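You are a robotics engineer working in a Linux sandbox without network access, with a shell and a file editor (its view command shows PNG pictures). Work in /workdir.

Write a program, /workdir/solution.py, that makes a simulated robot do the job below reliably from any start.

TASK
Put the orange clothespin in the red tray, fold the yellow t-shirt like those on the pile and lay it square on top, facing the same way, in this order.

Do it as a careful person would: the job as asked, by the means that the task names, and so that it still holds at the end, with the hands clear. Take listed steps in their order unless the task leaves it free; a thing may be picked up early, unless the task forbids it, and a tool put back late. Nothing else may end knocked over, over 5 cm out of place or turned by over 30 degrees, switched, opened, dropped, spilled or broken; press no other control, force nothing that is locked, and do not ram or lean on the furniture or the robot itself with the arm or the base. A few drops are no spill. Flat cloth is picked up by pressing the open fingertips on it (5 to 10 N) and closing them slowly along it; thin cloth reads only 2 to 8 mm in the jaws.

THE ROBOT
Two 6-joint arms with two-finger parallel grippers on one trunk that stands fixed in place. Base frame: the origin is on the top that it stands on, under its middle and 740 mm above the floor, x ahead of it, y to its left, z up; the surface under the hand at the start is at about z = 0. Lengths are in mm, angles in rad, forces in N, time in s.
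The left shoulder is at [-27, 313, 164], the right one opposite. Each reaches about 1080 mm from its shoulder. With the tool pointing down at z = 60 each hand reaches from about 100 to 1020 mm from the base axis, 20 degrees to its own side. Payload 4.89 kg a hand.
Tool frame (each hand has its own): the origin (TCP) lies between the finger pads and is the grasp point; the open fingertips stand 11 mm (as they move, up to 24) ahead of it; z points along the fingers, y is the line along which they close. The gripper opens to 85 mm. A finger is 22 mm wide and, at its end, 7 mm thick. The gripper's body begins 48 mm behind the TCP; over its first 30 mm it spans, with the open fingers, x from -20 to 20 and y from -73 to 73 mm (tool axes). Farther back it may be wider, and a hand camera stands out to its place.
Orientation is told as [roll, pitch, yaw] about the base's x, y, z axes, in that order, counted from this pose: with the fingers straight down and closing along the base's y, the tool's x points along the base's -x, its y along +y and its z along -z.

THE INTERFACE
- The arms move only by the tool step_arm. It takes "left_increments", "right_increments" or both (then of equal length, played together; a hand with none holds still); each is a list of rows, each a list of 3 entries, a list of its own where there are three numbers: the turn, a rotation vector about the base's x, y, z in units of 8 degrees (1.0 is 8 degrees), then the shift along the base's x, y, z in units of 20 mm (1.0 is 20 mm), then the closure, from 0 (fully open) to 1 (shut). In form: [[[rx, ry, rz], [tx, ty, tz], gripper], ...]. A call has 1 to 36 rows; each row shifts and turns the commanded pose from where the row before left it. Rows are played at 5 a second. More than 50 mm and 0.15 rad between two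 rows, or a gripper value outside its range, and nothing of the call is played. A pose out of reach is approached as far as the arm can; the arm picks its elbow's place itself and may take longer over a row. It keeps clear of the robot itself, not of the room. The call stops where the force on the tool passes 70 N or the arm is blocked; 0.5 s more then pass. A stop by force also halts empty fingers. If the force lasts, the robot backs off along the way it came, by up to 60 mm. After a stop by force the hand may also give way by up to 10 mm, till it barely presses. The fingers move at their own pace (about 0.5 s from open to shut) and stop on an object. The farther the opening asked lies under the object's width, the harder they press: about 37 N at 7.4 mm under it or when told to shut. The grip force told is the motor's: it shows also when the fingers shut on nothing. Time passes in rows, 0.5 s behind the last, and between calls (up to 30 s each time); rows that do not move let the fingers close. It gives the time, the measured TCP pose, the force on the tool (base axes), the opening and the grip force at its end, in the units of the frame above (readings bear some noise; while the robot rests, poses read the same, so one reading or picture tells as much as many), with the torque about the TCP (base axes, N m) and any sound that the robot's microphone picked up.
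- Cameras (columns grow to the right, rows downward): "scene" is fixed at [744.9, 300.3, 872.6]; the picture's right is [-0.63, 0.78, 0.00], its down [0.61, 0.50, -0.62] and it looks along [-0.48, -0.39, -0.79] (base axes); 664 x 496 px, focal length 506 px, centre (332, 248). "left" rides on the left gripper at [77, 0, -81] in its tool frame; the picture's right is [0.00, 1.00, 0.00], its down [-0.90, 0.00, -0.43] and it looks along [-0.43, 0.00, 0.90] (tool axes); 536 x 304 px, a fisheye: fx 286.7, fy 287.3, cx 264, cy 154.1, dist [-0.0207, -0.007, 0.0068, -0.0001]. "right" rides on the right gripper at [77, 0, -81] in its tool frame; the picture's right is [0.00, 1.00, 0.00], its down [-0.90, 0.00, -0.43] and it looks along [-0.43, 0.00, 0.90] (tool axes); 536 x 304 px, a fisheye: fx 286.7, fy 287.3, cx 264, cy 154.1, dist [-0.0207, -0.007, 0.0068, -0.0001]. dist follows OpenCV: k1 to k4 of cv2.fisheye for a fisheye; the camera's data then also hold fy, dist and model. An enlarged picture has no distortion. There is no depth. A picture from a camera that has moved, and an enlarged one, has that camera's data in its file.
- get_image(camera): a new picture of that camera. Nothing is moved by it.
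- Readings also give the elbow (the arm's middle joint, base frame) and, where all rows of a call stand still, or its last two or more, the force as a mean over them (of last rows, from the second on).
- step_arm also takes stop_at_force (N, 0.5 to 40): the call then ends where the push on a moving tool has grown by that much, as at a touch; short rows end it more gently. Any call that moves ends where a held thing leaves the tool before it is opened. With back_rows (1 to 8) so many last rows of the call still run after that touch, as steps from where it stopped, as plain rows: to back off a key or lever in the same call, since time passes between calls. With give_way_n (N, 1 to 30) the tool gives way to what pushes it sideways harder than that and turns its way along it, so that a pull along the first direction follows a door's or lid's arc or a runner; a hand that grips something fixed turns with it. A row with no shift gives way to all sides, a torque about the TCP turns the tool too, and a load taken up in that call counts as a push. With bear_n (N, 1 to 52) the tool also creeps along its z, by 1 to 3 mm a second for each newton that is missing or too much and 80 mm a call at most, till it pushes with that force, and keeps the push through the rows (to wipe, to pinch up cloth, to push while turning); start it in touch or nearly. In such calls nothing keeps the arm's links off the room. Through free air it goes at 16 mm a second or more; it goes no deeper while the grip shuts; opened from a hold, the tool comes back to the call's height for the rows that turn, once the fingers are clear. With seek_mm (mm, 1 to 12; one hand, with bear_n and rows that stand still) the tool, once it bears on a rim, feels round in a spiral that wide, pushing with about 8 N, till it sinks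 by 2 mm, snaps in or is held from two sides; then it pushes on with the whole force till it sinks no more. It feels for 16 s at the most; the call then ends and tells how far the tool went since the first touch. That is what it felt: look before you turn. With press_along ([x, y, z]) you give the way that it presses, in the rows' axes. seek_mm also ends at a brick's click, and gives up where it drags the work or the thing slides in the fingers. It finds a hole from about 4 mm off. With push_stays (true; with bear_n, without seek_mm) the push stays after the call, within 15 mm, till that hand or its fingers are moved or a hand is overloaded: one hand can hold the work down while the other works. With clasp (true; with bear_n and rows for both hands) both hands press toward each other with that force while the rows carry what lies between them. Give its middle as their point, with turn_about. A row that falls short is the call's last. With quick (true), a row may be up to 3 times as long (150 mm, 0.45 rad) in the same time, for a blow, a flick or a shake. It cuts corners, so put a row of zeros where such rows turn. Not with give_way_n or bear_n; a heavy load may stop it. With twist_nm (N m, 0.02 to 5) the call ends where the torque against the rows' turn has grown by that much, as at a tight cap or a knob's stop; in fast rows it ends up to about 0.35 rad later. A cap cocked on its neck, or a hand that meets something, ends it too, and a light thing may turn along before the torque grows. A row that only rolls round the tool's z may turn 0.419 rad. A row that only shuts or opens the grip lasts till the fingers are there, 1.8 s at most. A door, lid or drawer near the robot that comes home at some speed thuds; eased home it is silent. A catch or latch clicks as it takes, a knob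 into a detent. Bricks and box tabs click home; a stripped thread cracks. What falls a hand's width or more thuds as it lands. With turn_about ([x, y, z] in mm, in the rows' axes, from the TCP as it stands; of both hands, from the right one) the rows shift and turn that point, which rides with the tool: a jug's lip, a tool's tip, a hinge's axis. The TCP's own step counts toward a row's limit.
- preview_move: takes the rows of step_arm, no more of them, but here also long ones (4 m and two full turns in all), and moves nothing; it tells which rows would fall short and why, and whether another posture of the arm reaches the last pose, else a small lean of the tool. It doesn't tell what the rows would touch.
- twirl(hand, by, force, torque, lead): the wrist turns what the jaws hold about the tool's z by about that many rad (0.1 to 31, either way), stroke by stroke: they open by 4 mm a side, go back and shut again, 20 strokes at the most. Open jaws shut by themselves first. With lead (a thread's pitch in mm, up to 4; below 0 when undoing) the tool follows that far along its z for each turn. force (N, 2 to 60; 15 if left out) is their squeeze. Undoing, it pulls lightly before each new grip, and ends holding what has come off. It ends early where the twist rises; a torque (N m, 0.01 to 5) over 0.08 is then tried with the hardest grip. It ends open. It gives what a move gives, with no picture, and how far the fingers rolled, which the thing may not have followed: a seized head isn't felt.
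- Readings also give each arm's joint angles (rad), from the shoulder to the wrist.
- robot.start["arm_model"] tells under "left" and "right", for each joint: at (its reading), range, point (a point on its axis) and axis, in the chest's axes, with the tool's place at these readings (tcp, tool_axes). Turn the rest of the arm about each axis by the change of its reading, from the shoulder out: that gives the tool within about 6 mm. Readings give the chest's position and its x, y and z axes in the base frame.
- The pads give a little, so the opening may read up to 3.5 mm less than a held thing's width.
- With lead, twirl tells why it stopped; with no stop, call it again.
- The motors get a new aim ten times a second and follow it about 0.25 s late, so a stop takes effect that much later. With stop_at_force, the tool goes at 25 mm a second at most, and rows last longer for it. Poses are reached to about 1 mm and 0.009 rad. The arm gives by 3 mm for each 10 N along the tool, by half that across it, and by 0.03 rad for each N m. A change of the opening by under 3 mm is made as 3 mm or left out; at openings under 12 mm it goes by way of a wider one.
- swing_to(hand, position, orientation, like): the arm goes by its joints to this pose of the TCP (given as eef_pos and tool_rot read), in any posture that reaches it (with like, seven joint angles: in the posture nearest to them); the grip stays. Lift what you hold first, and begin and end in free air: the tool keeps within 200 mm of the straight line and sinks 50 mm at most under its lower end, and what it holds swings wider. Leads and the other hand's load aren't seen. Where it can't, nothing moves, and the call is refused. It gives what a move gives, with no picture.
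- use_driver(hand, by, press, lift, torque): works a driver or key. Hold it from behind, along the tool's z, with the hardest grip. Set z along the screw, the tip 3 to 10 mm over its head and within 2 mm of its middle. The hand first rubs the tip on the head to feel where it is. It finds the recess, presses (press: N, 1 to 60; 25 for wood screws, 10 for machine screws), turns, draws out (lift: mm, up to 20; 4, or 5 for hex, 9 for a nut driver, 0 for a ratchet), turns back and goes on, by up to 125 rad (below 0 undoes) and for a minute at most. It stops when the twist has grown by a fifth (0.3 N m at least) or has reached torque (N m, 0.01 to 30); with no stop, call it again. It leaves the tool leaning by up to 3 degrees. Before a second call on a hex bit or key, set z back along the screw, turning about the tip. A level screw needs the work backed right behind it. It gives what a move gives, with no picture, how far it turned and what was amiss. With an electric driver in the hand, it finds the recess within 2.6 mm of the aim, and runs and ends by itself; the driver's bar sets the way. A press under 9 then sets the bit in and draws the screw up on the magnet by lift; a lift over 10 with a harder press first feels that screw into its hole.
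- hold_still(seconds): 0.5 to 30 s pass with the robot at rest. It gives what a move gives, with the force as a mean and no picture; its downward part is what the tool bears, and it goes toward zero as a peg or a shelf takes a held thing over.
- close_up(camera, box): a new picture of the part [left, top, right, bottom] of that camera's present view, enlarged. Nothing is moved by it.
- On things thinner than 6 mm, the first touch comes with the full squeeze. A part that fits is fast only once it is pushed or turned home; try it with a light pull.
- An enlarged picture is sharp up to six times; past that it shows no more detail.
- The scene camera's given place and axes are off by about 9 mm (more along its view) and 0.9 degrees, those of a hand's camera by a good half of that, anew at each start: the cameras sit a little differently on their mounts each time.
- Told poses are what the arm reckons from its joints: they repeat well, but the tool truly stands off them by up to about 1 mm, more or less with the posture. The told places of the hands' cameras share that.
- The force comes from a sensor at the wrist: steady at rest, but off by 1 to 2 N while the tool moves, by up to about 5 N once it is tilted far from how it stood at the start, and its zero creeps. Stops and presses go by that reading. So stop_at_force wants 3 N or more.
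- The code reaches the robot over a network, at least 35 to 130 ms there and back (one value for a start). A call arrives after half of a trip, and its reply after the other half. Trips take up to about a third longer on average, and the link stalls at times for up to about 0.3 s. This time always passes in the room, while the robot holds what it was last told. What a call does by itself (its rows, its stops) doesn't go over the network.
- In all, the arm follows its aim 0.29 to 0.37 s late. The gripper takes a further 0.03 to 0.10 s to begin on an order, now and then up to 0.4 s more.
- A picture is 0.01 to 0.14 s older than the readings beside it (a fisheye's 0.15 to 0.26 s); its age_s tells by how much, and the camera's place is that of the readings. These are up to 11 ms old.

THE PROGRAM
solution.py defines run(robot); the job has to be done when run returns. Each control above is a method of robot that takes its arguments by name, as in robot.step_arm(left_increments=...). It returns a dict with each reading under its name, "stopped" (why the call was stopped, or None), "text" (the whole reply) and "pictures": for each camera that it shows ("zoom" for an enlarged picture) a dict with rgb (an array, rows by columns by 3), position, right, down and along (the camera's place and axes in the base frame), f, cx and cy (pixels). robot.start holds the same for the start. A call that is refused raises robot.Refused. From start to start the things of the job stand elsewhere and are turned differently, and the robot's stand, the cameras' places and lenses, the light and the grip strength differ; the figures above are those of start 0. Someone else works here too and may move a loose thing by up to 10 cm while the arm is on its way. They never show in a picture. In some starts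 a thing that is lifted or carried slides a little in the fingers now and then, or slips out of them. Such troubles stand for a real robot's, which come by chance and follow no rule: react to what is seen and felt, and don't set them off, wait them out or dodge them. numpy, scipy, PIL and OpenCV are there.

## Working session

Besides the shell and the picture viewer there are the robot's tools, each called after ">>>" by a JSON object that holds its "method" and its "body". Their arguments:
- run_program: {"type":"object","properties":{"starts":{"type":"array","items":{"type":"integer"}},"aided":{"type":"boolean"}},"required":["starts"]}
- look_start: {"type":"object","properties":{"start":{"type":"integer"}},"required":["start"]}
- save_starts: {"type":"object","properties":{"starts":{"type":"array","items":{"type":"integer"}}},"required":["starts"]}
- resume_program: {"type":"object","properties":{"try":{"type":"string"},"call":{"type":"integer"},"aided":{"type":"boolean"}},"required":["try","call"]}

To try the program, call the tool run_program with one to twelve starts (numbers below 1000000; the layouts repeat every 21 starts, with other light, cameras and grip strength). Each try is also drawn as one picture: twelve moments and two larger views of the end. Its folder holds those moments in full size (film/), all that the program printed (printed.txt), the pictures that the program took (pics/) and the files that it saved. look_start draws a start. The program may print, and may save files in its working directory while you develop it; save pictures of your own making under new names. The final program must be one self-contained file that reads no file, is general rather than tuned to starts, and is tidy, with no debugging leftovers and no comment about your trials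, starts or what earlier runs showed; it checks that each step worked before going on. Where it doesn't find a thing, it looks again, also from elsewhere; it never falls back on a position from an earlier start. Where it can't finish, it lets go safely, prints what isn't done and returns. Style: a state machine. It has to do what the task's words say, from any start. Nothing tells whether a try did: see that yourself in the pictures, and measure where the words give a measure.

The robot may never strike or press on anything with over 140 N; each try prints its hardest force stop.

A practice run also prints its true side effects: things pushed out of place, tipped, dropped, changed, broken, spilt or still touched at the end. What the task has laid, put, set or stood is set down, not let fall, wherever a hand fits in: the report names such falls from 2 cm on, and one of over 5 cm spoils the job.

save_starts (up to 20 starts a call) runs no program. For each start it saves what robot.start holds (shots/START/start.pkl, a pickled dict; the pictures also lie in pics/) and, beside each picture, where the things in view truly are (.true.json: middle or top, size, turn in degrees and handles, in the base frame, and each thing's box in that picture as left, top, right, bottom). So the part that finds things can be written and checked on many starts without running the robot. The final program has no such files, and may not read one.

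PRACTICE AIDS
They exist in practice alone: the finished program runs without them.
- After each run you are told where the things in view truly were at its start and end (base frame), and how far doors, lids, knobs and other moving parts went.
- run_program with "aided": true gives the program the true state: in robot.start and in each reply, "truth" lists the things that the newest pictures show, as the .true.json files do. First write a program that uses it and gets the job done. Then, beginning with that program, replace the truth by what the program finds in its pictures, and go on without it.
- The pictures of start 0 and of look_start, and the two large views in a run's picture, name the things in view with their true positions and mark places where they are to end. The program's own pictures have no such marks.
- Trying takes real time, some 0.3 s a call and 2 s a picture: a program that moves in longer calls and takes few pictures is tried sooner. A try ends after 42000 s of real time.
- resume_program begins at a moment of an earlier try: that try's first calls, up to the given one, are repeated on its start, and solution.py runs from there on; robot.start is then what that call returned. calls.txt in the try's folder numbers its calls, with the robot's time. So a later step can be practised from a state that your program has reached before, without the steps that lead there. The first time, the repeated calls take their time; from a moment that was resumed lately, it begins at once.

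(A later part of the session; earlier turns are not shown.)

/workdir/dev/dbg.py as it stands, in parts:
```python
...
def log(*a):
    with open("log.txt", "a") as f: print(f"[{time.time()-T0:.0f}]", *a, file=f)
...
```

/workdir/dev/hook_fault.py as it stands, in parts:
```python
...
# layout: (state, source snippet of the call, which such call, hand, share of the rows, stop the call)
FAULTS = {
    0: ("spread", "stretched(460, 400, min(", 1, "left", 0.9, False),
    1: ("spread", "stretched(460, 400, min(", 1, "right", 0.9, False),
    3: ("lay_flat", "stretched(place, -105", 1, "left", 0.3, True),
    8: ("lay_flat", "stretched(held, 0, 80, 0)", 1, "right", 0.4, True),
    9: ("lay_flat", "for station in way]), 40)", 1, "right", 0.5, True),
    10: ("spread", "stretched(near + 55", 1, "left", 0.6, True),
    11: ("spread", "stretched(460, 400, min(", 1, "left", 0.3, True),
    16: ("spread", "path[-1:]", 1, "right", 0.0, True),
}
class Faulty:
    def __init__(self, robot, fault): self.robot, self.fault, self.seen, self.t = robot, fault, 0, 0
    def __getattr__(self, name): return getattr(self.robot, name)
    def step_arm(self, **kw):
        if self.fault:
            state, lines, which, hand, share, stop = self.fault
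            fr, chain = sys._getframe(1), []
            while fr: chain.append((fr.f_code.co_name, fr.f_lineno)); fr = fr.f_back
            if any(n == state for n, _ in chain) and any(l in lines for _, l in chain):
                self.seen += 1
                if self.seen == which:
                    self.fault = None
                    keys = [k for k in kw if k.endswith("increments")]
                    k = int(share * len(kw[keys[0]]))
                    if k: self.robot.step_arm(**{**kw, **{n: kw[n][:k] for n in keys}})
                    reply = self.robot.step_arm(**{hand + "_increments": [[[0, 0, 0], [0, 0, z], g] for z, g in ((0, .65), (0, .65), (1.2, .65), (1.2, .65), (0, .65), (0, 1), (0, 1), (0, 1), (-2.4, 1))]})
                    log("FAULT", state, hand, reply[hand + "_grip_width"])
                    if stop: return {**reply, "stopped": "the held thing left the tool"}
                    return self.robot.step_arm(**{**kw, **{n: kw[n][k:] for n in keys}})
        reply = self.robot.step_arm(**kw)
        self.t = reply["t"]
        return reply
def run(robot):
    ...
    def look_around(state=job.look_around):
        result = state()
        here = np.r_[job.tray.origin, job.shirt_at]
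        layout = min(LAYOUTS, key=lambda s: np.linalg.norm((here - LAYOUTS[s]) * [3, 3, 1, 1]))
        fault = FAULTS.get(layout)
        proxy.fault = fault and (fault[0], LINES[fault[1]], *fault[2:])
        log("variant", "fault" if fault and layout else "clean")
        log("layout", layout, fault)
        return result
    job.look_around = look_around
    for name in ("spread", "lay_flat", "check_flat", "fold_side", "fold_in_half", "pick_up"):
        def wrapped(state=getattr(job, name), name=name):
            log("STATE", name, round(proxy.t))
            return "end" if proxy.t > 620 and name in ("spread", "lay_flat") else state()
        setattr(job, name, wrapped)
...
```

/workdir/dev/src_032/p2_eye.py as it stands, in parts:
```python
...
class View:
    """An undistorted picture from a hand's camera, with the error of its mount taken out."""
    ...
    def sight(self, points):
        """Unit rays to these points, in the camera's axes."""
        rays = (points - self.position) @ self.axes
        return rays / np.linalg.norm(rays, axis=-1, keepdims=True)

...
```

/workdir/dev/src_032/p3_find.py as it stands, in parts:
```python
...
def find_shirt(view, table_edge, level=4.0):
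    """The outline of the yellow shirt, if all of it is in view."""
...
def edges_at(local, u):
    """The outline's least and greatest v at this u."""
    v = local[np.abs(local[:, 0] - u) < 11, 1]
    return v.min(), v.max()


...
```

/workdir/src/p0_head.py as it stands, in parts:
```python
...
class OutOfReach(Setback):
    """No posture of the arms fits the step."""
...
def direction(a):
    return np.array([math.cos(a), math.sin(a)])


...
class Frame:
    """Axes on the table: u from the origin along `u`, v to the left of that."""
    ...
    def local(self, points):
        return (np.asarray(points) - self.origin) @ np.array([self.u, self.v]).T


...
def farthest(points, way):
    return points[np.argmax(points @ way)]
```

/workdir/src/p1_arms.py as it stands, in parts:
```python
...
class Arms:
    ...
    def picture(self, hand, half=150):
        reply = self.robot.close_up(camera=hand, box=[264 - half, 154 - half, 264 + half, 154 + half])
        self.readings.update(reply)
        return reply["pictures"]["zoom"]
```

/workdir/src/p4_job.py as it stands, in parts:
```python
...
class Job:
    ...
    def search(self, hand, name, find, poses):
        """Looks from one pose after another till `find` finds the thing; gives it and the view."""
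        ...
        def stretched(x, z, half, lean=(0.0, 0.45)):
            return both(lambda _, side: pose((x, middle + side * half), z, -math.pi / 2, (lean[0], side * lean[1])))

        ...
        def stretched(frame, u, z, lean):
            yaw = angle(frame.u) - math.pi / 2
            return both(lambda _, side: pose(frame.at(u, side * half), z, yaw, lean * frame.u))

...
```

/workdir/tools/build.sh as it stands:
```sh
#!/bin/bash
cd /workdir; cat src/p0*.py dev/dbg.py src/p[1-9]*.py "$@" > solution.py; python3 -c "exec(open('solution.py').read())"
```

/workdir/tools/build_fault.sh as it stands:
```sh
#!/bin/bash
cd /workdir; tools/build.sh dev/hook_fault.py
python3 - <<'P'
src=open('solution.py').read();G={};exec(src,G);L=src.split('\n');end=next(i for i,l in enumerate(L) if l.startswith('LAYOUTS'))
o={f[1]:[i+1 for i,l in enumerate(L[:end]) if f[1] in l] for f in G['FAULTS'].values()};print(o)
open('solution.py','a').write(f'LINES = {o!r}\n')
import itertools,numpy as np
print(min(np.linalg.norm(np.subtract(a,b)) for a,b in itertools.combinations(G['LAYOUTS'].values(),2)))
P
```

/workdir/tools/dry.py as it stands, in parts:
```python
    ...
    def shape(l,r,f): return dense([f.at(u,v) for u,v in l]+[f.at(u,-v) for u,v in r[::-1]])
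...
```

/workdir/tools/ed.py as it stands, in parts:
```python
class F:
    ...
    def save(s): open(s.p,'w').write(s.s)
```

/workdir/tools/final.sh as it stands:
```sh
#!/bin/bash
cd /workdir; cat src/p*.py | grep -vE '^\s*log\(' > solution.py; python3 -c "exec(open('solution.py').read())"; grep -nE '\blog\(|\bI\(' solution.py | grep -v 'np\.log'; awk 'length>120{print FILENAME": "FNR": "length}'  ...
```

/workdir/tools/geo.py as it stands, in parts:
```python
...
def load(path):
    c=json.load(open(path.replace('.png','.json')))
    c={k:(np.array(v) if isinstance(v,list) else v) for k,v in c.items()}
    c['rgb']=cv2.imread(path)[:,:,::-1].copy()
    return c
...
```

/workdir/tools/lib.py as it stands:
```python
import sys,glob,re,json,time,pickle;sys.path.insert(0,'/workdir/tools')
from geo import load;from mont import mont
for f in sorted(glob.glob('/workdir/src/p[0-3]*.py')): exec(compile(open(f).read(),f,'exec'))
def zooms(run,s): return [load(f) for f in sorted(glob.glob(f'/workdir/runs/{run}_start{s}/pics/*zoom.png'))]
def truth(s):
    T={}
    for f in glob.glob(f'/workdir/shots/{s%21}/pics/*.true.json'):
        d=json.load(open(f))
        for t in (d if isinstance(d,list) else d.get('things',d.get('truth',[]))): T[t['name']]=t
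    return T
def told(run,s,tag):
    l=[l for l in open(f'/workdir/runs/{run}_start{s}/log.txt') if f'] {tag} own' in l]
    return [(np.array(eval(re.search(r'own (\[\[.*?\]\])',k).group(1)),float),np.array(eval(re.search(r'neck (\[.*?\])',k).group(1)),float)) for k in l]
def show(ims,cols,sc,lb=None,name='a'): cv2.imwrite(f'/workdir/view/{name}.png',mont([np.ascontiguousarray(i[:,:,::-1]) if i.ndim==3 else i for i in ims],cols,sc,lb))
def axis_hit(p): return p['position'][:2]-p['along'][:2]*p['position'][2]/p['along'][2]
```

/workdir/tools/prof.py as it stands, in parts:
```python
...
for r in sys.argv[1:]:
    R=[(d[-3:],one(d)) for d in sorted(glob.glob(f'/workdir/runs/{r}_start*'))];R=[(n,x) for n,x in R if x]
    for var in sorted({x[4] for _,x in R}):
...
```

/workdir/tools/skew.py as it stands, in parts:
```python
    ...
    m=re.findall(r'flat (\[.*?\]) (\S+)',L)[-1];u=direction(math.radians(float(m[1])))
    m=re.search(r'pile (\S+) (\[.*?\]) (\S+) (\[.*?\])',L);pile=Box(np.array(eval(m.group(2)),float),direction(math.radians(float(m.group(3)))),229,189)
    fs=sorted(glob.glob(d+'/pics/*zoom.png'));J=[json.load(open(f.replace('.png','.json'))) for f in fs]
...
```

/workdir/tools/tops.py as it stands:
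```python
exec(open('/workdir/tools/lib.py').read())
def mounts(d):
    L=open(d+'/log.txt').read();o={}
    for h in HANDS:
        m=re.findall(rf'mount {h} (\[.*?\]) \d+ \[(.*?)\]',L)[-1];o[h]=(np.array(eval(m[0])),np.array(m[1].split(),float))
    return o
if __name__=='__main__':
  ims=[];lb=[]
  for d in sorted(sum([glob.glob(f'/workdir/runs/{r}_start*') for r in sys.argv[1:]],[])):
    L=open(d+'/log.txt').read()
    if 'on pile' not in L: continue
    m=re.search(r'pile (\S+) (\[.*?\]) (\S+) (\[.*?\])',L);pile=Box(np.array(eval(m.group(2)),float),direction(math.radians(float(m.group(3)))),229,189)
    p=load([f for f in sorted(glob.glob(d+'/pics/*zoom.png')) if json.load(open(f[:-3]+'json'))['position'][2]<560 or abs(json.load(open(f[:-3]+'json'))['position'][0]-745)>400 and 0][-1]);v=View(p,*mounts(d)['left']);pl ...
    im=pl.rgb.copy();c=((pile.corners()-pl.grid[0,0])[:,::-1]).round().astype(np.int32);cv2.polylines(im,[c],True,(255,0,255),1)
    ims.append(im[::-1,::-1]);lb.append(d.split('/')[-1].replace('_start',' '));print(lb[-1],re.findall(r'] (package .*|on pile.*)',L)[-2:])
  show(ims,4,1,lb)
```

```bash
cd /workdir && python3 - <<'P'
s=open('dev/hook_fault.py').read()
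a=s.index('FAULTS = {'); b=s.index('class Faulty')
s=s[:a]+'''FAULTS = {
    0: ("spread", "stretched(460, 400, min(", 1, "left", 0.9, False),
    1: ("spread", "stretched(460, 400, min(", 1, "right", 0.9, False),
    3: ("lay_flat", "stretched(place, -105", 1, "left", 0.3, True),
    4: ("lay_flat", "stretched(place, -105", 1, "right", 0.6, True),
    9: ("lay_flat", "for station in way]), 40)", 1, "left", 0.3, True),
    10: ("spread", "stretched(near + 55", 1, "right", 0.25, True),
}
'''+s[b:]
s=s.replace('''        log("layout", layout, fault)
''','''        log("layout", layout, fault)
        if layout == 6:
            def once(*a):
                del job.take_ends
                raise OutOfReach("forced")
            job.take_ends = once
''')
open('dev/hook_fault.py','w').write(s)
P
tools/build_fault.sh; cp -r src dev/src_033
```

```text
{'stretched(460, 400, min(': [1053], 'stretched(place, -105': [1091], 'for station in way]), 40)': [1093], 'stretched(near + 55': [1059]}
28.548204847240395
```

>>> {"method": "run_program", "body": {"starts": [315,316,318,319,321,324,325]}}

```text
start 315: the program ran to its end; ended at 338 s after 185 calls; force stops 0; side effects: none; picture: runs/033_start315/film.png
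truly, at the start (base frame, mm): orange clothespin middle [370.0, 253.0, 8.0], turned 159.0 degrees; red tray inside top [288.0, 155.0, 15.0], turned -90.0 degrees; yellow t-shirt middle [425.0, -478.0, 28.0], its own corners (two of the hem, then the upper outer ends) [[374.0, -437.0, 2.0], [365.0, -528.0, 2.0], [383.0, -566.0, 1.0], [416.0, -385.0, 1.0]], the middle of its top edge [508.0, -536.0, 2.0], 20% lying open; red tray middle [288.0, 155.0, 26.0], turned -90.0 degrees
truly, at the end (base frame, mm): orange clothespin middle [289.0, 154.0, 23.0], turned 140.0 degrees; red tray inside top [288.0, 155.0, 15.0], turned -90.0 degrees; yellow t-shirt middle [93.0, 203.0, 68.0], its own corners (two of the hem, then the upper outer ends) [[182.0, 236.0, 61.0], [162.0, 144.0, 62.0], [131.0, 253.0, 66.0], [148.0, 186.0, 75.0]], the middle of its top edge [212.0, 194.0, 54.0], 27% lying open; folded blue t-shirt middle [105.0, 202.0, 42.0], turned -89.0 degrees; folded green t-shirt middle [103.0, 205.0, 21.0], turned -91.0 degrees; laundry board middle [160.0, 205.0, 6.0], turned -90.0 degrees; red tray middle [288.0, 155.0, 26.0], turned -90.0 degrees
spread: the left hand holds no cloth
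lay_flat: the hem does not lie open
Done.

start 316: the program ran to its end; ended at 314 s after 175 calls; force stops 0; side effects: none; picture: runs/033_start316/film.png
truly, at the start (base frame, mm): orange clothespin middle [332.0, 258.0, 19.0], turned -35.0 degrees; red tray inside top [286.0, 151.0, 15.0], turned -89.0 degrees; yellow t-shirt middle [505.0, -483.0, 28.0], its own corners (two of the hem, then the upper outer ends) [[441.0, -474.0, 2.0], [481.0, -557.0, 2.0], [514.0, -580.0, 1.0], [451.0, -408.0, 1.0]], the middle of its top edge [607.0, -490.0, 2.0], 21% lying open; red tray middle [286.0, 151.0, 26.0], turned -89.0 degrees
truly, at the end (base frame, mm): orange clothespin middle [283.0, 150.0, 23.0], turned -39.0 degrees; red tray inside top [286.0, 151.0, 15.0], turned -89.0 degrees; yellow t-shirt middle [97.0, 191.0, 66.0], its own corners (two of the hem, then the upper outer ends) [[199.0, 287.0, 60.0], [167.0, 154.0, 62.0], [136.0, 229.0, 62.0], [165.0, 171.0, 69.0]], the middle of its top edge [212.0, 183.0, 54.0], 29% lying open; folded blue t-shirt middle [102.0, 195.0, 42.0], turned -88.0 degrees; folded green t-shirt middle [100.0, 199.0, 21.0], turned -90.0 degrees; laundry board middle [157.0, 199.0, 6.0], turned -89.0 degrees; red tray middle [286.0, 151.0, 26.0], turned -89.0 degrees
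spread: the right hand holds no cloth
lay_flat: the hem does not lie open
Done.

start 318: the program ran to its end; ended at 357 s after 191 calls; force stops 0; side effects: none; picture: runs/033_start318/film.png
truly, at the start (base frame, mm): orange clothespin middle [280.0, 365.0, 8.0], turned 152.0 degrees; red tray inside top [318.0, 188.0, 15.0], turned 160.0 degrees; yellow t-shirt middle [496.0, -462.0, 28.0], its own corners (two of the hem, then the upper outer ends) [[431.0, -450.0, 2.0], [468.0, -534.0, 2.0], [501.0, -558.0, 1.0], [444.0, -384.0, 1.0]], the middle of its top edge [597.0, -473.0, 2.0], 20% lying open; canning lid middle [480.0, 680.0, 211.0], turned -10.0 degrees; canning lid middle [380.0, 680.0, 211.0], turned -10.0 degrees; empty can middle [565.0, 670.0, 161.0], turned 10.0 degrees; new apple sauce jar middle [480.0, 680.0, 157.0], turned -10.0 degrees; new plum jam jar middle [380.0, 680.0, 157.0], turned -10.0 degrees; empty can middle [640.0, 670.0, 161.0], turned -30.0 degrees; empty can middle [640.0, 755.0, 161.0], turned 50.0 degrees; jar sealer pump middle [235.0, 800.0, 256.0], slid to -0.0 (shut 0.0, open 40.0)
truly, at the end (base frame, mm): orange clothespin middle [318.0, 188.0, 23.0], turned 111.0 degrees; red tray inside top [318.0, 188.0, 15.0], turned 160.0 degrees; yellow t-shirt middle [98.0, 202.0, 66.0], its own corners (two of the hem, then the upper outer ends) [[209.0, 258.0, 63.0], [195.0, 152.0, 56.0], [137.0, 251.0, 63.0], [151.0, 164.0, 75.0]], the middle of its top edge [200.0, 199.0, 55.0], 25% lying open; folded blue t-shirt middle [105.0, 202.0, 42.0], turned -89.0 degrees; folded green t-shirt middle [103.0, 205.0, 21.0], turned -91.0 degrees; laundry board middle [160.0, 205.0, 6.0], turned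 -90.0 degrees
truly, parts that move: jar sealer pump slides from 0 (shut) to 40 (open) mm: -0 at the start, -0 to -0 on the way, -0 at the end
lay_flat: a move was cut short (the held thing left the tool)
lay_flat: the hem does not lie open
Done.

start 319: the program ran to its end; ended at 378 s after 214 calls; force stops 0; side effects: none; picture: runs/033_start319/film.png
truly, at the start (base frame, mm): orange clothespin middle [188.0, 341.0, 8.0], turned 80.0 degrees; red tray inside top [218.0, 191.0, 15.0], turned 100.0 degrees; yellow t-shirt middle [334.0, -437.0, 28.0], its own corners (two of the hem, then the upper outer ends) [[274.0, -409.0, 2.0], [289.0, -500.0, 2.0], [315.0, -531.0, 1.0], [303.0, -349.0, 1.0]], the middle of its top edge [429.0, -472.0, 2.0], 21% lying open; canning lid middle [380.0, 680.0, 211.0], turned -10.0 degrees; empty can middle [465.0, 670.0, 161.0], turned 10.0 degrees; canning lid middle [280.0, 680.0, 211.0], turned -10.0 degrees; empty can middle [540.0, 670.0, 161.0], turned -30.0 degrees; new apple sauce jar middle [380.0, 680.0, 157.0], turned -10.0 degrees; empty can middle [540.0, 755.0, 161.0], turned 50.0 degrees; new plum jam jar middle [280.0, 680.0, 157.0], turned -10.0 degrees
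truly, at the end (base frame, mm): orange clothespin middle [219.0, 191.0, 23.0], turned 49.0 degrees; red tray inside top [218.0, 191.0, 15.0], turned 100.0 degrees; yellow t-shirt middle [-3.0, 198.0, 69.0], its own corners (two of the hem, then the upper outer ends) [[109.0, 257.0, 54.0], [54.0, 160.0, 62.0], [33.0, 140.0, 70.0], [48.0, 162.0, 80.0]], the middle of its top edge [118.0, 207.0, 57.0], 27% lying open; folded blue t-shirt middle [5.0, 202.0, 42.0], turned -89.0 degrees; folded green t-shirt middle [3.0, 205.0, 21.0], turned -91.0 degrees; laundry board middle [60.0, 205.0, 6.0], turned -90.0 degrees; red tray middle [218.0, 191.0, 26.0], turned 100.0 degrees
truly, parts that move: fabric dyes drawer slides from 0 (shut) to 241 (open) mm: 0 at the start, 0 to 0 on the way, 0 at the end
lay_flat: a move was cut short (the held thing left the tool)
lay_flat: the hem does not lie open
Done.

start 321: the program ran to its end; ended at 475 s after 263 calls; force stops 0; side effects: none; picture: runs/033_start321/film.png
truly, at the start (base frame, mm): orange clothespin middle [181.0, 339.0, 17.0], turned -129.0 degrees; red tray inside top [198.0, 221.0, 15.0], turned 27.0 degrees; yellow t-shirt middle [284.0, -415.0, 28.0], its own corners (two of the hem, then the upper outer ends) [[221.0, -398.0, 2.0], [251.0, -485.0, 2.0], [281.0, -512.0, 1.0], [239.0, -333.0, 1.0]], the middle of its top edge [384.0, -434.0, 2.0], 20% lying open; red tray middle [198.0, 221.0, 26.0], turned 27.0 degrees
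truly, at the end (base frame, mm): orange clothespin middle [200.0, 221.0, 23.0], turned -103.0 degrees; red tray inside top [198.0, 221.0, 15.0], turned 27.0 degrees; yellow t-shirt middle [-15.0, 189.0, 68.0], its own corners (two of the hem, then the upper outer ends) [[79.0, 279.0, 63.0], [67.0, 137.0, 65.0], [14.0, 208.0, 68.0], [-11.0, 281.0, 76.0]], the middle of its top edge [101.0, 194.0, 54.0], 27% lying open; folded blue t-shirt middle [-4.0, 189.0, 42.0], turned -80.0 degrees; folded green t-shirt middle [-4.0, 199.0, 21.0], turned -83.0 degrees; laundry board middle [50.0, 201.0, 6.0], turned -81.0 degrees; red tray middle [198.0, 221.0, 26.0], turned 27.0 degrees
truly, parts that move: fabric dyes drawer slides from 0 (shut) to 241 (open) mm: 0 at the start, 0 to 0 on the way, 0 at the end; cedar blocks drawer slides from 0 (shut) to 241 (open) mm: 0 at the start, 0 to 0 on the way, 0 at the end
spread: the ends of the t-shirt are out of reach
lay_flat: the hem does not lie open
lay_flat: the hem does not lie open
lay_flat: the hem does not lie open
lay_flat: the hem does not lie open
check_flat: the t-shirt does not lie flat
check_flat: the t-shirt does not lie flat
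Done.

start 324: the program ran to its end; ended at 388 s after 198 calls; force stops 0; side effects: none; picture: runs/033_start324/film.png
truly, at the start (base frame, mm): orange clothespin middle [353.0, 222.0, 8.0], turned -176.0 degrees; red tray inside top [282.0, 125.0, 15.0], turned -93.0 degrees; yellow t-shirt middle [496.0, -509.0, 28.0], its own corners (two of the hem, then the upper outer ends) [[431.0, -500.0, 2.0], [471.0, -583.0, 2.0], [505.0, -605.0, 1.0], [441.0, -433.0, 1.0]], the middle of its top edge [597.0, -516.0, 2.0], 20% lying open; red tray middle [282.0, 125.0, 26.0], turned -93.0 degrees
truly, at the end (base frame, mm): orange clothespin middle [283.0, 125.0, 23.0], turned -142.0 degrees; red tray inside top [282.0, 125.0, 15.0], turned -93.0 degrees; yellow t-shirt middle [92.0, 180.0, 67.0], its own corners (two of the hem, then the upper outer ends) [[171.0, 224.0, 55.0], [175.0, 146.0, 60.0], [127.0, 226.0, 68.0], [166.0, 158.0, 61.0]], the middle of its top edge [215.0, 156.0, 54.0], 28% lying open; folded blue t-shirt middle [101.0, 181.0, 42.0], turned -91.0 degrees; folded green t-shirt middle [100.0, 182.0, 21.0], turned -94.0 degrees; laundry board middle [156.0, 181.0, 6.0], turned -93.0 degrees; red tray middle [282.0, 125.0, 26.0], turned -93.0 degrees
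lay_flat: a move was cut short (the held thing left the tool)
lay_flat: the hem does not lie open
Done.

start 325: the program ran to its end; ended at 287 s after 156 calls; force stops 0; side effects: none; picture: runs/033_start325/film.png
truly, at the start (base frame, mm): orange clothespin middle [345.0, 330.0, 15.0], turned 147.0 degrees; red tray inside top [333.0, 203.0, 15.0], turned 14.0 degrees; yellow t-shirt middle [461.0, -454.0, 28.0], its own corners (two of the hem, then the upper outer ends) [[396.0, -455.0, 2.0], [449.0, -530.0, 2.0], [485.0, -548.0, 1.0], [395.0, -388.0, 1.0]], the middle of its top edge [563.0, -445.0, 2.0], 20% lying open; red tray middle [333.0, 203.0, 26.0], turned 14.0 degrees
truly, at the end (base frame, mm): orange clothespin middle [333.0, 204.0, 23.0], turned 143.0 degrees; red tray inside top [333.0, 203.0, 15.0], turned 14.0 degrees; yellow t-shirt middle [94.0, 201.0, 69.0], its own corners (two of the hem, then the upper outer ends) [[191.0, 263.0, 62.0], [182.0, 159.0, 60.0], [137.0, 261.0, 69.0], [144.0, 187.0, 82.0]], the middle of its top edge [207.0, 174.0, 54.0], 26% lying open; folded blue t-shirt middle [105.0, 202.0, 42.0], turned -89.0 degrees; folded green t-shirt middle [103.0, 205.0, 21.0], turned -91.0 degrees; laundry board middle [160.0, 205.0, 6.0], turned -90.0 degrees
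spread: a move was cut short (the held thing left the tool)
Done.
```

```bash
cd /workdir; rm -f view/a.png; python3 tools/tops.py 033
```

```text
033 315 ['package [222, 170] 0.92', 'on pile [2, -2] -3.8 [215, 180] [-113, -100] [116, 90]']
033 316 ['package [220, 175] 0.92', 'on pile [6, -2] -1.8 [218, 190] [-110, -104] [121, 97]']
033 318 ['package [215, 162] 0.94', 'on pile [0, 1] -1.2 [204, 179] [-107, -96] [108, 97]']
033 319 ['package [220, 164] 0.93', 'on pile [4, 0] 0.4 [222, 179] [-114, -96] [122, 92]']
033 321 ['package [213, 169] 0.93', 'on pile [3, 0] -0.1 [214, 186] [-111, -99] [116, 99]']
033 324 ['package [225, 168] 0.93', 'on pile [6, -1] -2.6 [221, 179] [-110, -96] [122, 92]']
033 325 ['package [225, 166] 0.92', 'on pile [1, -3] -5.9 [211, 177] [-113, -101] [113, 87]']
```

View /workdir/view/a.png

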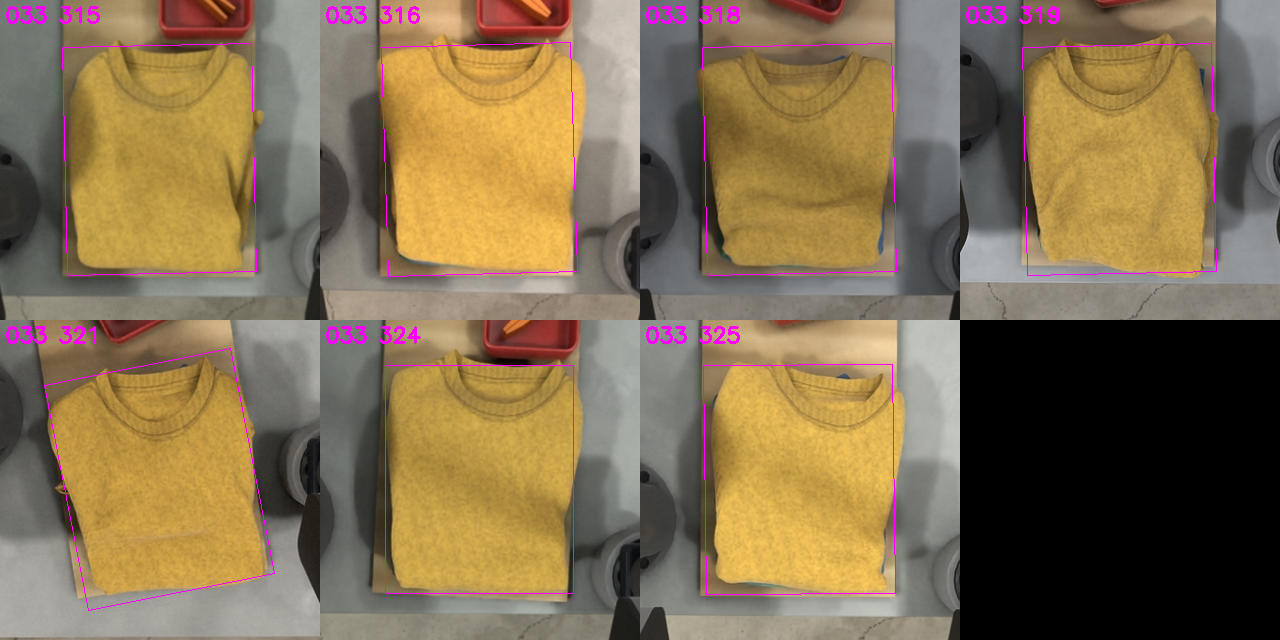

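```bash
cd /workdir && cat > /tmp/c.py <<'P'
exec(open('/workdir/tools/lib.py').read())
from tops import mounts
ims=[];lb=[]
for r,s in (('033',324),('033',325),('032',295),('032',303),('032',309)):
    d=f'/workdir/runs/{r}_start{s}';M=mounts(d);L=open(d+'/log.txt').read()
    m=re.findall(r'flat (\[.*?\]) (\S+) (\d+)',L)[-1];B=Frame(np.array(eval(m[0]),float),direction(math.radians(float(m[1]))))
    fs=sorted(glob.glob(d+'/pics/*zoom.png'));J=[json.load(open(f.replace('.png','.json'))) for f in fs]
    k=max(i for i,j in enumerate(J) if abs(j['position'][2]-580)<4)
    sel=[f for f,j in list(zip(fs,J))[k:] if min(abs(j['position'][2]-h) for h in (420,520,560,580))<4 and j['position'][1]<50 and j['along'][2]<-0.95]
    print(s,len(sel),re.findall(r'] (side .*|strip.*)',L))
    for f in [sel[0],sel[2],sel[-2],sel[-1]]:
        v=View(load(f),*M['right']);us=np.arange(-40,480,1.4);vs=np.arange(-255,255,1.4)
        g=B.origin+us[:,None,None]*B.u+vs[None,:,None]*B.v
        rays=v.sight(np.dstack([g,np.full(g.shape[:2],6)]));px=(v.centre+v.focal*rays[...,:2]/rays[...,2:]).astype(np.float32)
        im=cv2.remap(np.ascontiguousarray(v.picture['rgb']),px,None,cv2.INTER_LINEAR)
        im[:,len(vs)//2]=(255,0,255)
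        for q in(-85,85): im[::3,int(len(vs)//2+q/1.4)]=(0,255,255)
        ims.append(im);lb.append(str(s))
show(ims,4,1,lb)
P
rm -f view/a.png; python3 /tmp/c.py
```

```text
324 6 ['side 1 [418, 76] 96', 'side 1 [433, 5] 11', 'side -1 [425, 83] 157', 'side 1 [437, -2] 8', 'side -1 [445, -5] 0', 'strip [227, 2] [448, 163] 0.93']
325 6 ['side 1 [423, 77] 104', 'side 1 [437, 6] 11', 'side -1 [435, 74] 172', 'side 1 [440, -4] 8', 'side -1 [442, 9] -1', 'strip [226, 1] [444, 166] 0.94']
295 6 ['side 1 [423, 71] 104', 'side 1 [438, 4] 10', 'side -1 [422, 75] 110', 'side 1 [444, -6] 14', 'side -1 [436, 2] -2', 'strip [225, 5] [436, 168] 0.95']
303 6 ['side 1 [422, 84] 160', 'side 1 [442, -1] -1', 'side -1 [430, 79] 157', 'side 1 [444, -5] -4', 'side -1 [441, -5] -6', 'strip [225, 2] [441, 152] 0.95']
309 6 ['side 1 [423, 82] 161', 'side 1 [442, -16] 0', 'side -1 [419, 77] 112', 'side 1 [449, -20] -3', 'side -1 [439, 4] 10', 'strip [225, -6] [445, 165] 0.94']
```

View /workdir/view/a.png

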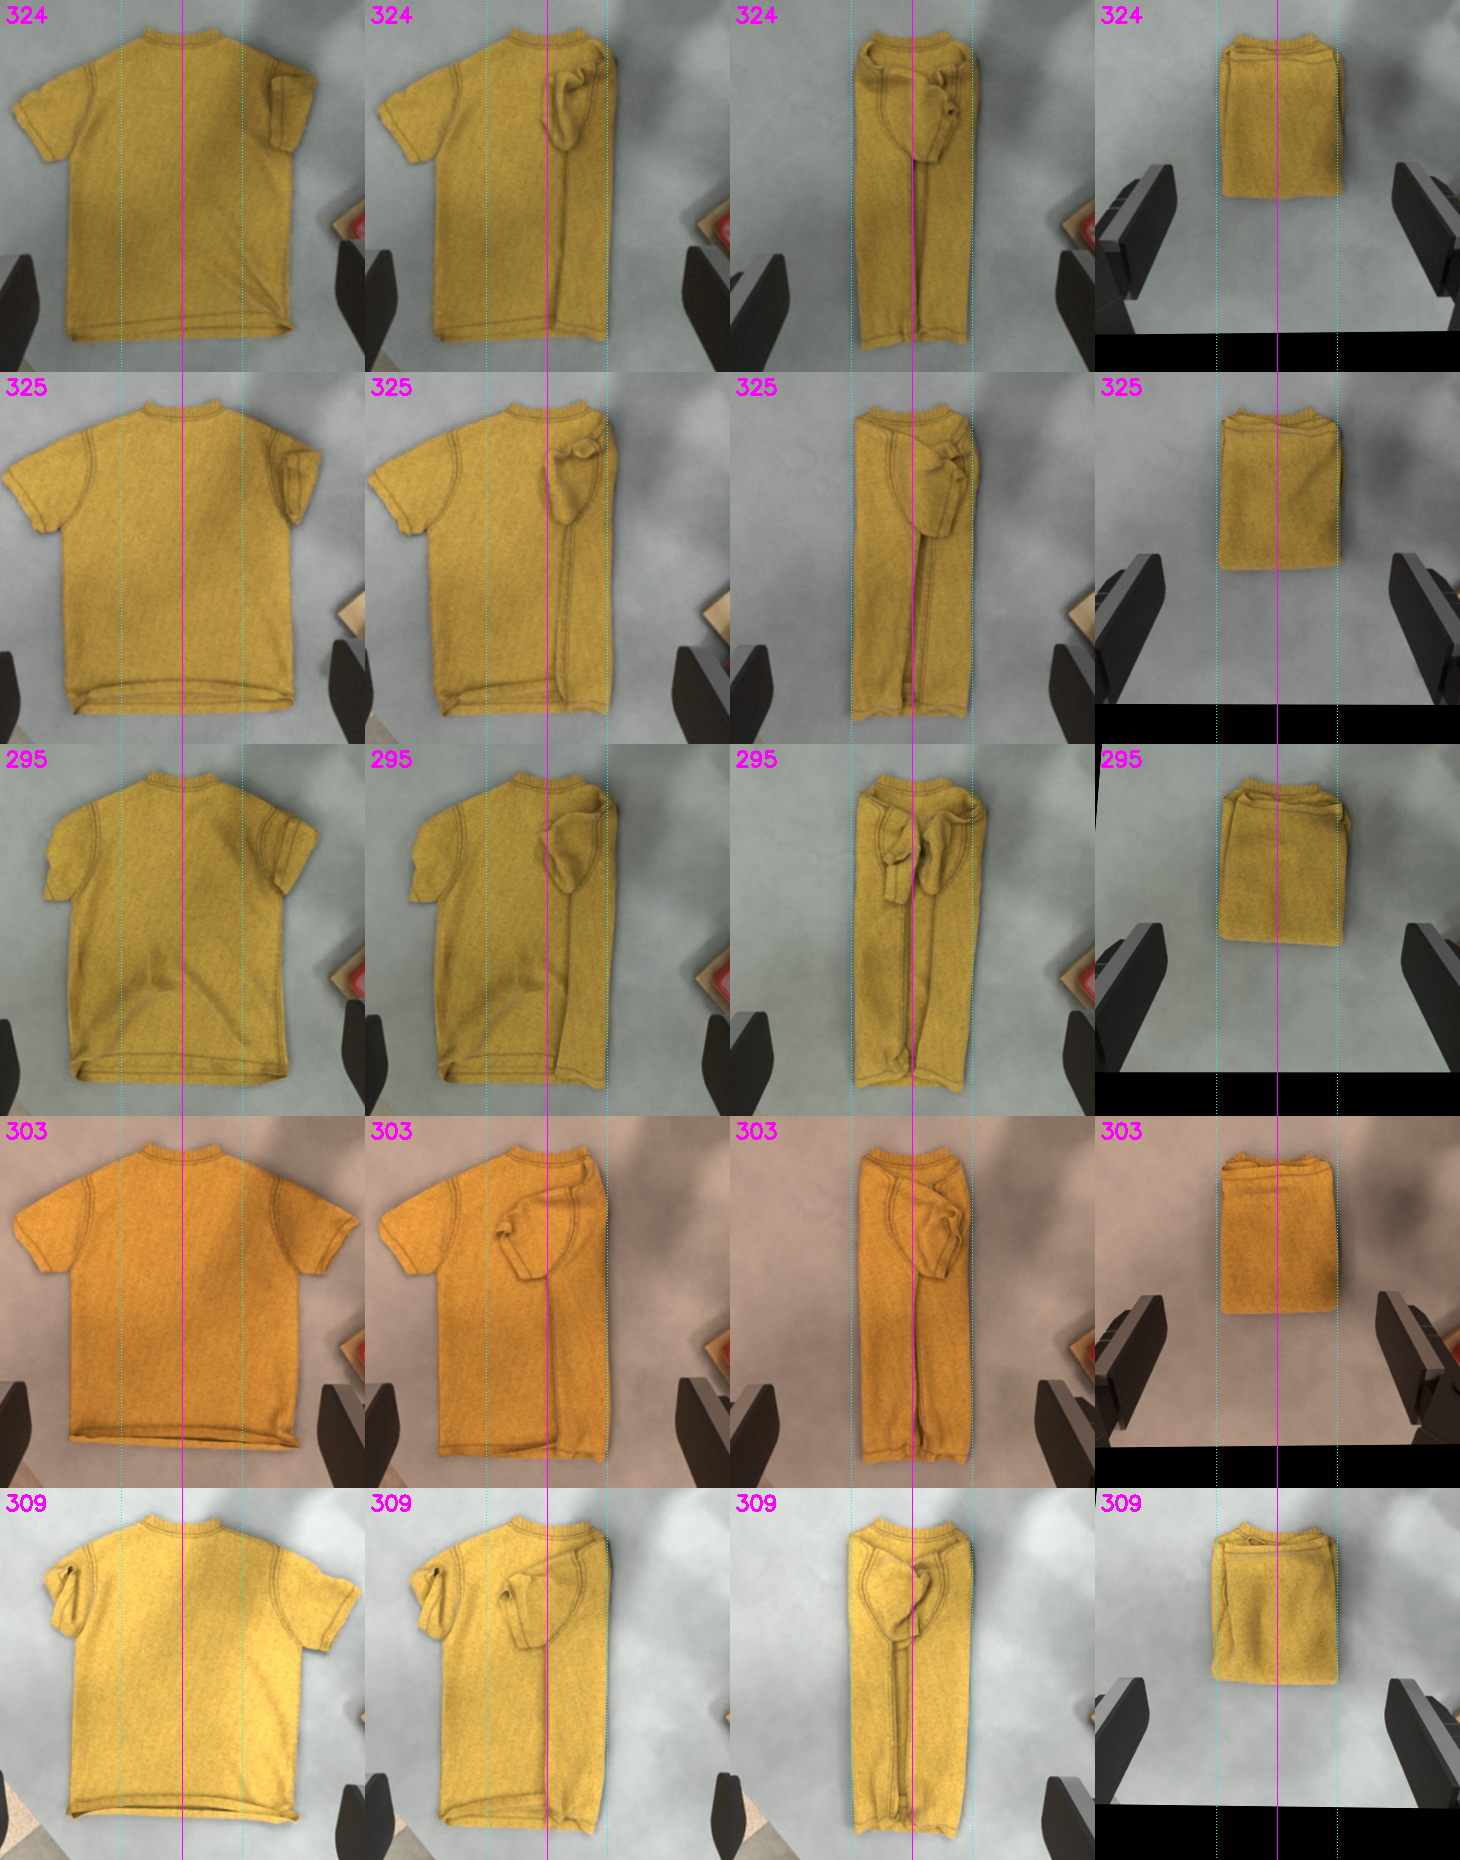

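```bash
cd /workdir && cat tools/skew.py; cat tools/prof.py; cat > /tmp/r.py <<'P'
exec(open('/workdir/tools/lib.py').read())
from tops import mounts
R=[]
for d in sorted(sum([glob.glob(f'/workdir/runs/{r}_start*') for r in ('029','030','031','032','033')],[])):
    L=open(d+'/log.txt').read()
    if 'on pile' not in L: continue
    M=mounts(d);L2=L[L.rindex('] flat ')-8:]
    m=re.findall(r'flat (\[.*?\]) (\S+) (\d+)',L2)[-1];B=Frame(np.array(eval(m[0]),float),direction(math.radians(float(m[1]))))
    r1=int(re.search(r'side 1 \[.*?\] (\S+)',L2).group(1));r2=int(re.search(r'side -1 \[.*?\] (\S+)',L2).group(1))
    fs=sorted(glob.glob(d+'/pics/*zoom.png'));J=[json.load(open(f.replace('.png','.json'))) for f in fs]
    f=[f for f,j in zip(fs,J) if abs(j['position'][2]-520)<4 and j['position'][1]<50 and j['along'][2]<-0.95][-1]
    o=B.local(find_shirt(View(load(f),*M['right']),900,6));e=edges_at(o,70)
    c=np.mean([farthest(o,np.array([-1,s*.25]))[1] for s in(1,-1)])
    m=re.findall(r'pile (\S+) (\[.*?\]) (\S+) (\[.*?\])',L.split('on pile')[0])[-1];P=Frame(np.array(eval(m[1]),float),direction(math.radians(float(m[2]))))
    f=[f for f,j in zip(fs,J) if j['position'][2]<560][-1];o2=find_shirt(View(load(f),*M['left']),900,62)
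    if o2 is None: continue
    q=P.local(o2);mid=q[np.abs(q[:,1])<70];c2=np.mean([farthest(mid,np.array([1,s*.25]))[1] for s in(1,-1)]);e2=edges_at(q,55)
    R.append((r1,r2,e[1]-c,c-e[0],e2[1]-c2,c2-e2[0],c2));print(d[-12:],'F' if 'FAULT' in L else ' ',np.round(R[-1]).astype(int))
R=np.array(R);np.save('/tmp/R.npy',R)
for nm,k in(('first doubled',(R[:,0]<135)&(R[:,1]>=135)),('second doubled',(R[:,0]>=135)&(R[:,1]<135)),('both',(R[:,0]<135)&(R[:,1]<135)),('none',(R[:,0]>=135)&(R[:,1]>=135))): print(nm,k.sum(),R[k].mean(0).round(),R[k].std(0).round())
P
python3 /tmp/r.py
```

```text
exec(open('/workdir/tools/lib.py').read())
from tops import mounts
from numpy import array
R=[]
for d in sorted(sum([glob.glob(f'/workdir/runs/{r}_start*') for r in sys.argv[1:]],[])):
    L=open(d+'/log.txt').read()
    if 'on pile' not in L: continue
    M=mounts(d)
    m=re.findall(r'flat (\[.*?\]) (\S+)',L)[-1];u=direction(math.radians(float(m[1])))
    m=re.search(r'pile (\S+) (\[.*?\]) (\S+) (\[.*?\])',L);pile=Box(np.array(eval(m.group(2)),float),direction(math.radians(float(m.group(3)))),229,189)
    fs=sorted(glob.glob(d+'/pics/*zoom.png'));J=[json.load(open(f.replace('.png','.json'))) for f in fs]
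    b=[f for f,j in zip(fs,J) if abs(j['position'][2]-420)<4 and j['position'][1]<0][-1]
    o=find_shirt(View(load(b),*M['right']),800,14);box=folded_box(o,u)
    collar=box.local(np.mean([farthest(o,s*.25*box.v-box.u) for s in(1,-1)],axis=0))
    dr=eval(re.findall(r'drift (.*)',L)[-1]);H=[box.local(np.array(x[1])+x[2]) for x in dr]
    e=[f for f,j in zip(fs,J) if j['position'][2]<560][-1]
    o2=find_shirt(View(load(e),*M['left']),800,62)
    if o2 is None: continue
    c2=pile.local(np.mean([farthest(o2,s*.25*pile.v+pile.u) for s in(1,-1)],axis=0));l2=pile.local(o2)
    ln=eval(re.findall(r'leans (.*)',L)[-1])
    r=[collar[1],H[0][0]-H[1][0],(H[0][1]+H[1][1])/2,ln[1][0],c2[1],np.mean(edges_at(l2,55)),np.mean(edges_at(l2,-85)),np.ptp(l2[:,1]),np.ptp(edges_at(l2,-85)),l2[:,0].min(),l2[:,0].max()]
    R.append(r);print(d[-12:].replace('_start',' '),np.round(r,1).tolist())
R=np.array(R);print('collar_v du hands_v rlean | end: collar shoulder_mid fold_mid wmax wfold umin umax');print(R.mean(0).round(1),R.std(0).round(1))
for k in (4,5):
    A=np.column_stack([R[:,[0,1,3]],np.ones(len(R))]);x=np.linalg.lstsq(A,R[:,k],rcond=None)[0];print(k,x.round(2),(R[:,k]-A@x).std().round(1))
exec(open('/workdir/tools/lib.py').read())
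from tops import mounts
np.set_printoptions(precision=0,suppress=True,linewidth=170)
def one(d):
    L=open(d+'/log.txt').read()
    if 'on pile' not in L: return None
    M=mounts(d)
    m=re.findall(r'flat (\[.*?\]) (\S+)',L)[-1];body=Frame(np.array(eval(m[0]),float),direction(math.radians(float(m[1]))))
    m=re.findall(r'pile (\S+) (\[.*?\]) (\S+) (\[\d+, \d+\])\n',L)[-1];pile=Box(np.array(eval(m[1]),float),direction(math.radians(float(m[2]))),229,189)
    lev=float(m[0])
    if lev>60: return None
    fs=sorted(glob.glob(d+'/pics/*zoom.png'));J=[json.load(open(f.replace('.png','.json'))) for f in fs]
    a=[f for f,j in zip(fs,J) if abs(j['position'][2]-520)<4 and j['position'][1]<80][-1]
    b=[f for f,j in zip(fs,J) if abs(j['position'][2]-420)<4 and j['position'][1]<0][-1]
    e=[f for f,j in zip(fs,J) if j['position'][2]<560 and j['position'][0]<200][-1]
    s=body.local(find_shirt(View(load(a),*M['right']),800,8));k=body.local(find_shirt(View(load(b),*M['right']),800,12));o=find_shirt(View(load(e),*M['left']),800,lev+20)
    if o is None: return None
    o=pile.local(o)
    def E(l,u): v=l[np.abs(l[:,0]-u)<3,1];return v.min(),v.max()
    S=np.array([E(s,u) for u in (30,70,120,170,220,300,400)]);K=np.array([E(k,u) for u in (30,70,120,170,195)]);O=np.array([E(o,u) for u in (85,60,30,0,-30,-60,-95)])
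    bb=box_around(o);fill=area(o)/bb.length/bb.width
    med=np.median(O,axis=0);out=max(med[0]-o[:,1].min(),o[:,1].max()-med[1])
    c=np.mean([farthest(o,np.array([1,k*.25])) for k in(1,-1)],axis=0)[1]-O.mean()
    return S,K,O,[np.ptp(o[:,0]),np.ptp(o[:,1]),100*fill,out,c,o[:,0].min(),o[:,0].max(),o[:,1].min(),o[:,1].max()],(re.findall(r'variant (.*)',L) or [''])[0]
for r in sys.argv[1:]:
    R=[(d[-3:],one(d)) for d in sorted(glob.glob(f'/workdir/runs/{r}_start*'))];R=[(n,x) for n,x in R if x]
    for var in sorted({x[4] for _,x in R}):
        G=[(n,x) for n,x in R if x[4]==var];print('run',r,var,len(G))
        for i,nm in enumerate(('strip u30,70,120,170,220,300,400','pack','pile u85..-95')):
            A=np.array([x[i] for _,x in G]);print('  ',nm,'width',np.ptp(A,axis=2).mean(0),'sd',np.ptp(A,axis=2).std(0),'mid',A.mean(2).mean(0))
        A=np.array([x[3] for _,x in G]);print('   len wid fill out collar umin umax vmin vmax',A.mean(0),A.std(0),'out',A[:,3],'wid',A[:,1],[n for n,_ in G])
029_start210   [154 157  86  80  86  94   2]
029_start211   [152 152  84  86  87 101  13]
029_start214   [158 151  78  87  92 102   8]
029_start216   [168 156  79  76  90  86  -4]
029_start217   [157 155  87  75  98  79  -9]
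029_start219   [154 152  87  79 104  94  -7]
029_start223   [157 148  85  88  94 116  14]
029_start224   [160 156  89  83  92  92   8]
029_start225   [152 106  95  87 113  98 -10]
029_start228   [157 158  85  85  90  94   4]
029_start229   [149 156  92  85 101  98  -1]
029_start230   [155 157  86  86 103  90  -3]
030_start233   [159 159  86  87  90  95  -2]
030_start235   [155 156  88  81 100  99   2]
030_start237   [159 151  82  82 104  89  -7]
030_start238   [160 158  84  82 112  88 -10]
030_start243   [158 162  89  82 102  88 -13]
030_start244   [157 157  87  78 102  85  -5]
030_start245   [157 159  83  82  95  96  -1]
030_start246   [158 152  85  82 112  87 -21]
030_start249   [107 159  91  77 108  79 -15]
030_start258   [155 159  88  78 116  84 -19]
030_start266   [154 157  83  81  99  86 -12]
030_start267   [160 158  88  84 103  91 -12]
031_start273 F [158 159  81  77  89  91   5]
031_start277   [164 152  82  86  95  94   0]
031_start279   [153 153  82  83 114  84 -15]
031_start281 F [157 158  79  86 104  86 -12]
031_start282 F [160 159  81  89  89 105  14]
031_start283 F [158 157  82  85  99  97   0]
031_start284 F [157 155  83  86 123  81 -20]
031_start288   [117 158  92  79 103  91 -17]
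031_start292   [161 157  80  84  88  93   6]
032_start294 F [111 150  92  82 116  81 -18]
032_start295 F [104 110 102  78 118  87 -21]
032_start298   [161 157  85  85  93 107   3]
032_start300   [160 116  90  85 105  98   5]
032_start302 F [135 160  87  78 102  89  -7]
032_start303 F [160 157  82  71  97  80 -21]
032_start304 F [160 160  82  78  91  96   2]
032_start305 F [157 150  86  86  92  98  10]
032_start309   [161 112  82  92  91  98   6]
032_start310 F [156 112  76  81  83  97  11]
032_start313   [158 160  81  80  99  90  -9]
033_start315 F [123 159  91  81 100  89 -12]
033_start316 F [150 148  87  86 115  89 -17]
033_start318 F [162 161  88  80 103  93  -5]
033_start319 F [151  96  84  85  92  97   2]
033_start321   [ 81 129  90  84 117  81 -18]
033_start324 F [ 96 157  95  77 116  80 -21]
033_start325 F [104 172  98  74  92 101  -3]
first doubled 6 [110. 159.  93.  78. 106.  87. -14.] [9. 7. 2. 3. 9. 8. 6.]
second doubled 5 [156. 108.  85.  86.  97.  98.   3.] [ 4.  7.  6.  4. 11.  1.  7.]
both 2 [ 92. 120.  96.  81. 117.  84. -19.] [12. 10.  6.  3.  0.  3.  2.]
none 38 [157. 156.  84.  82.  99.  92.  -4.] [ 5.  4.  3.  4.  9.  7. 10.]
```

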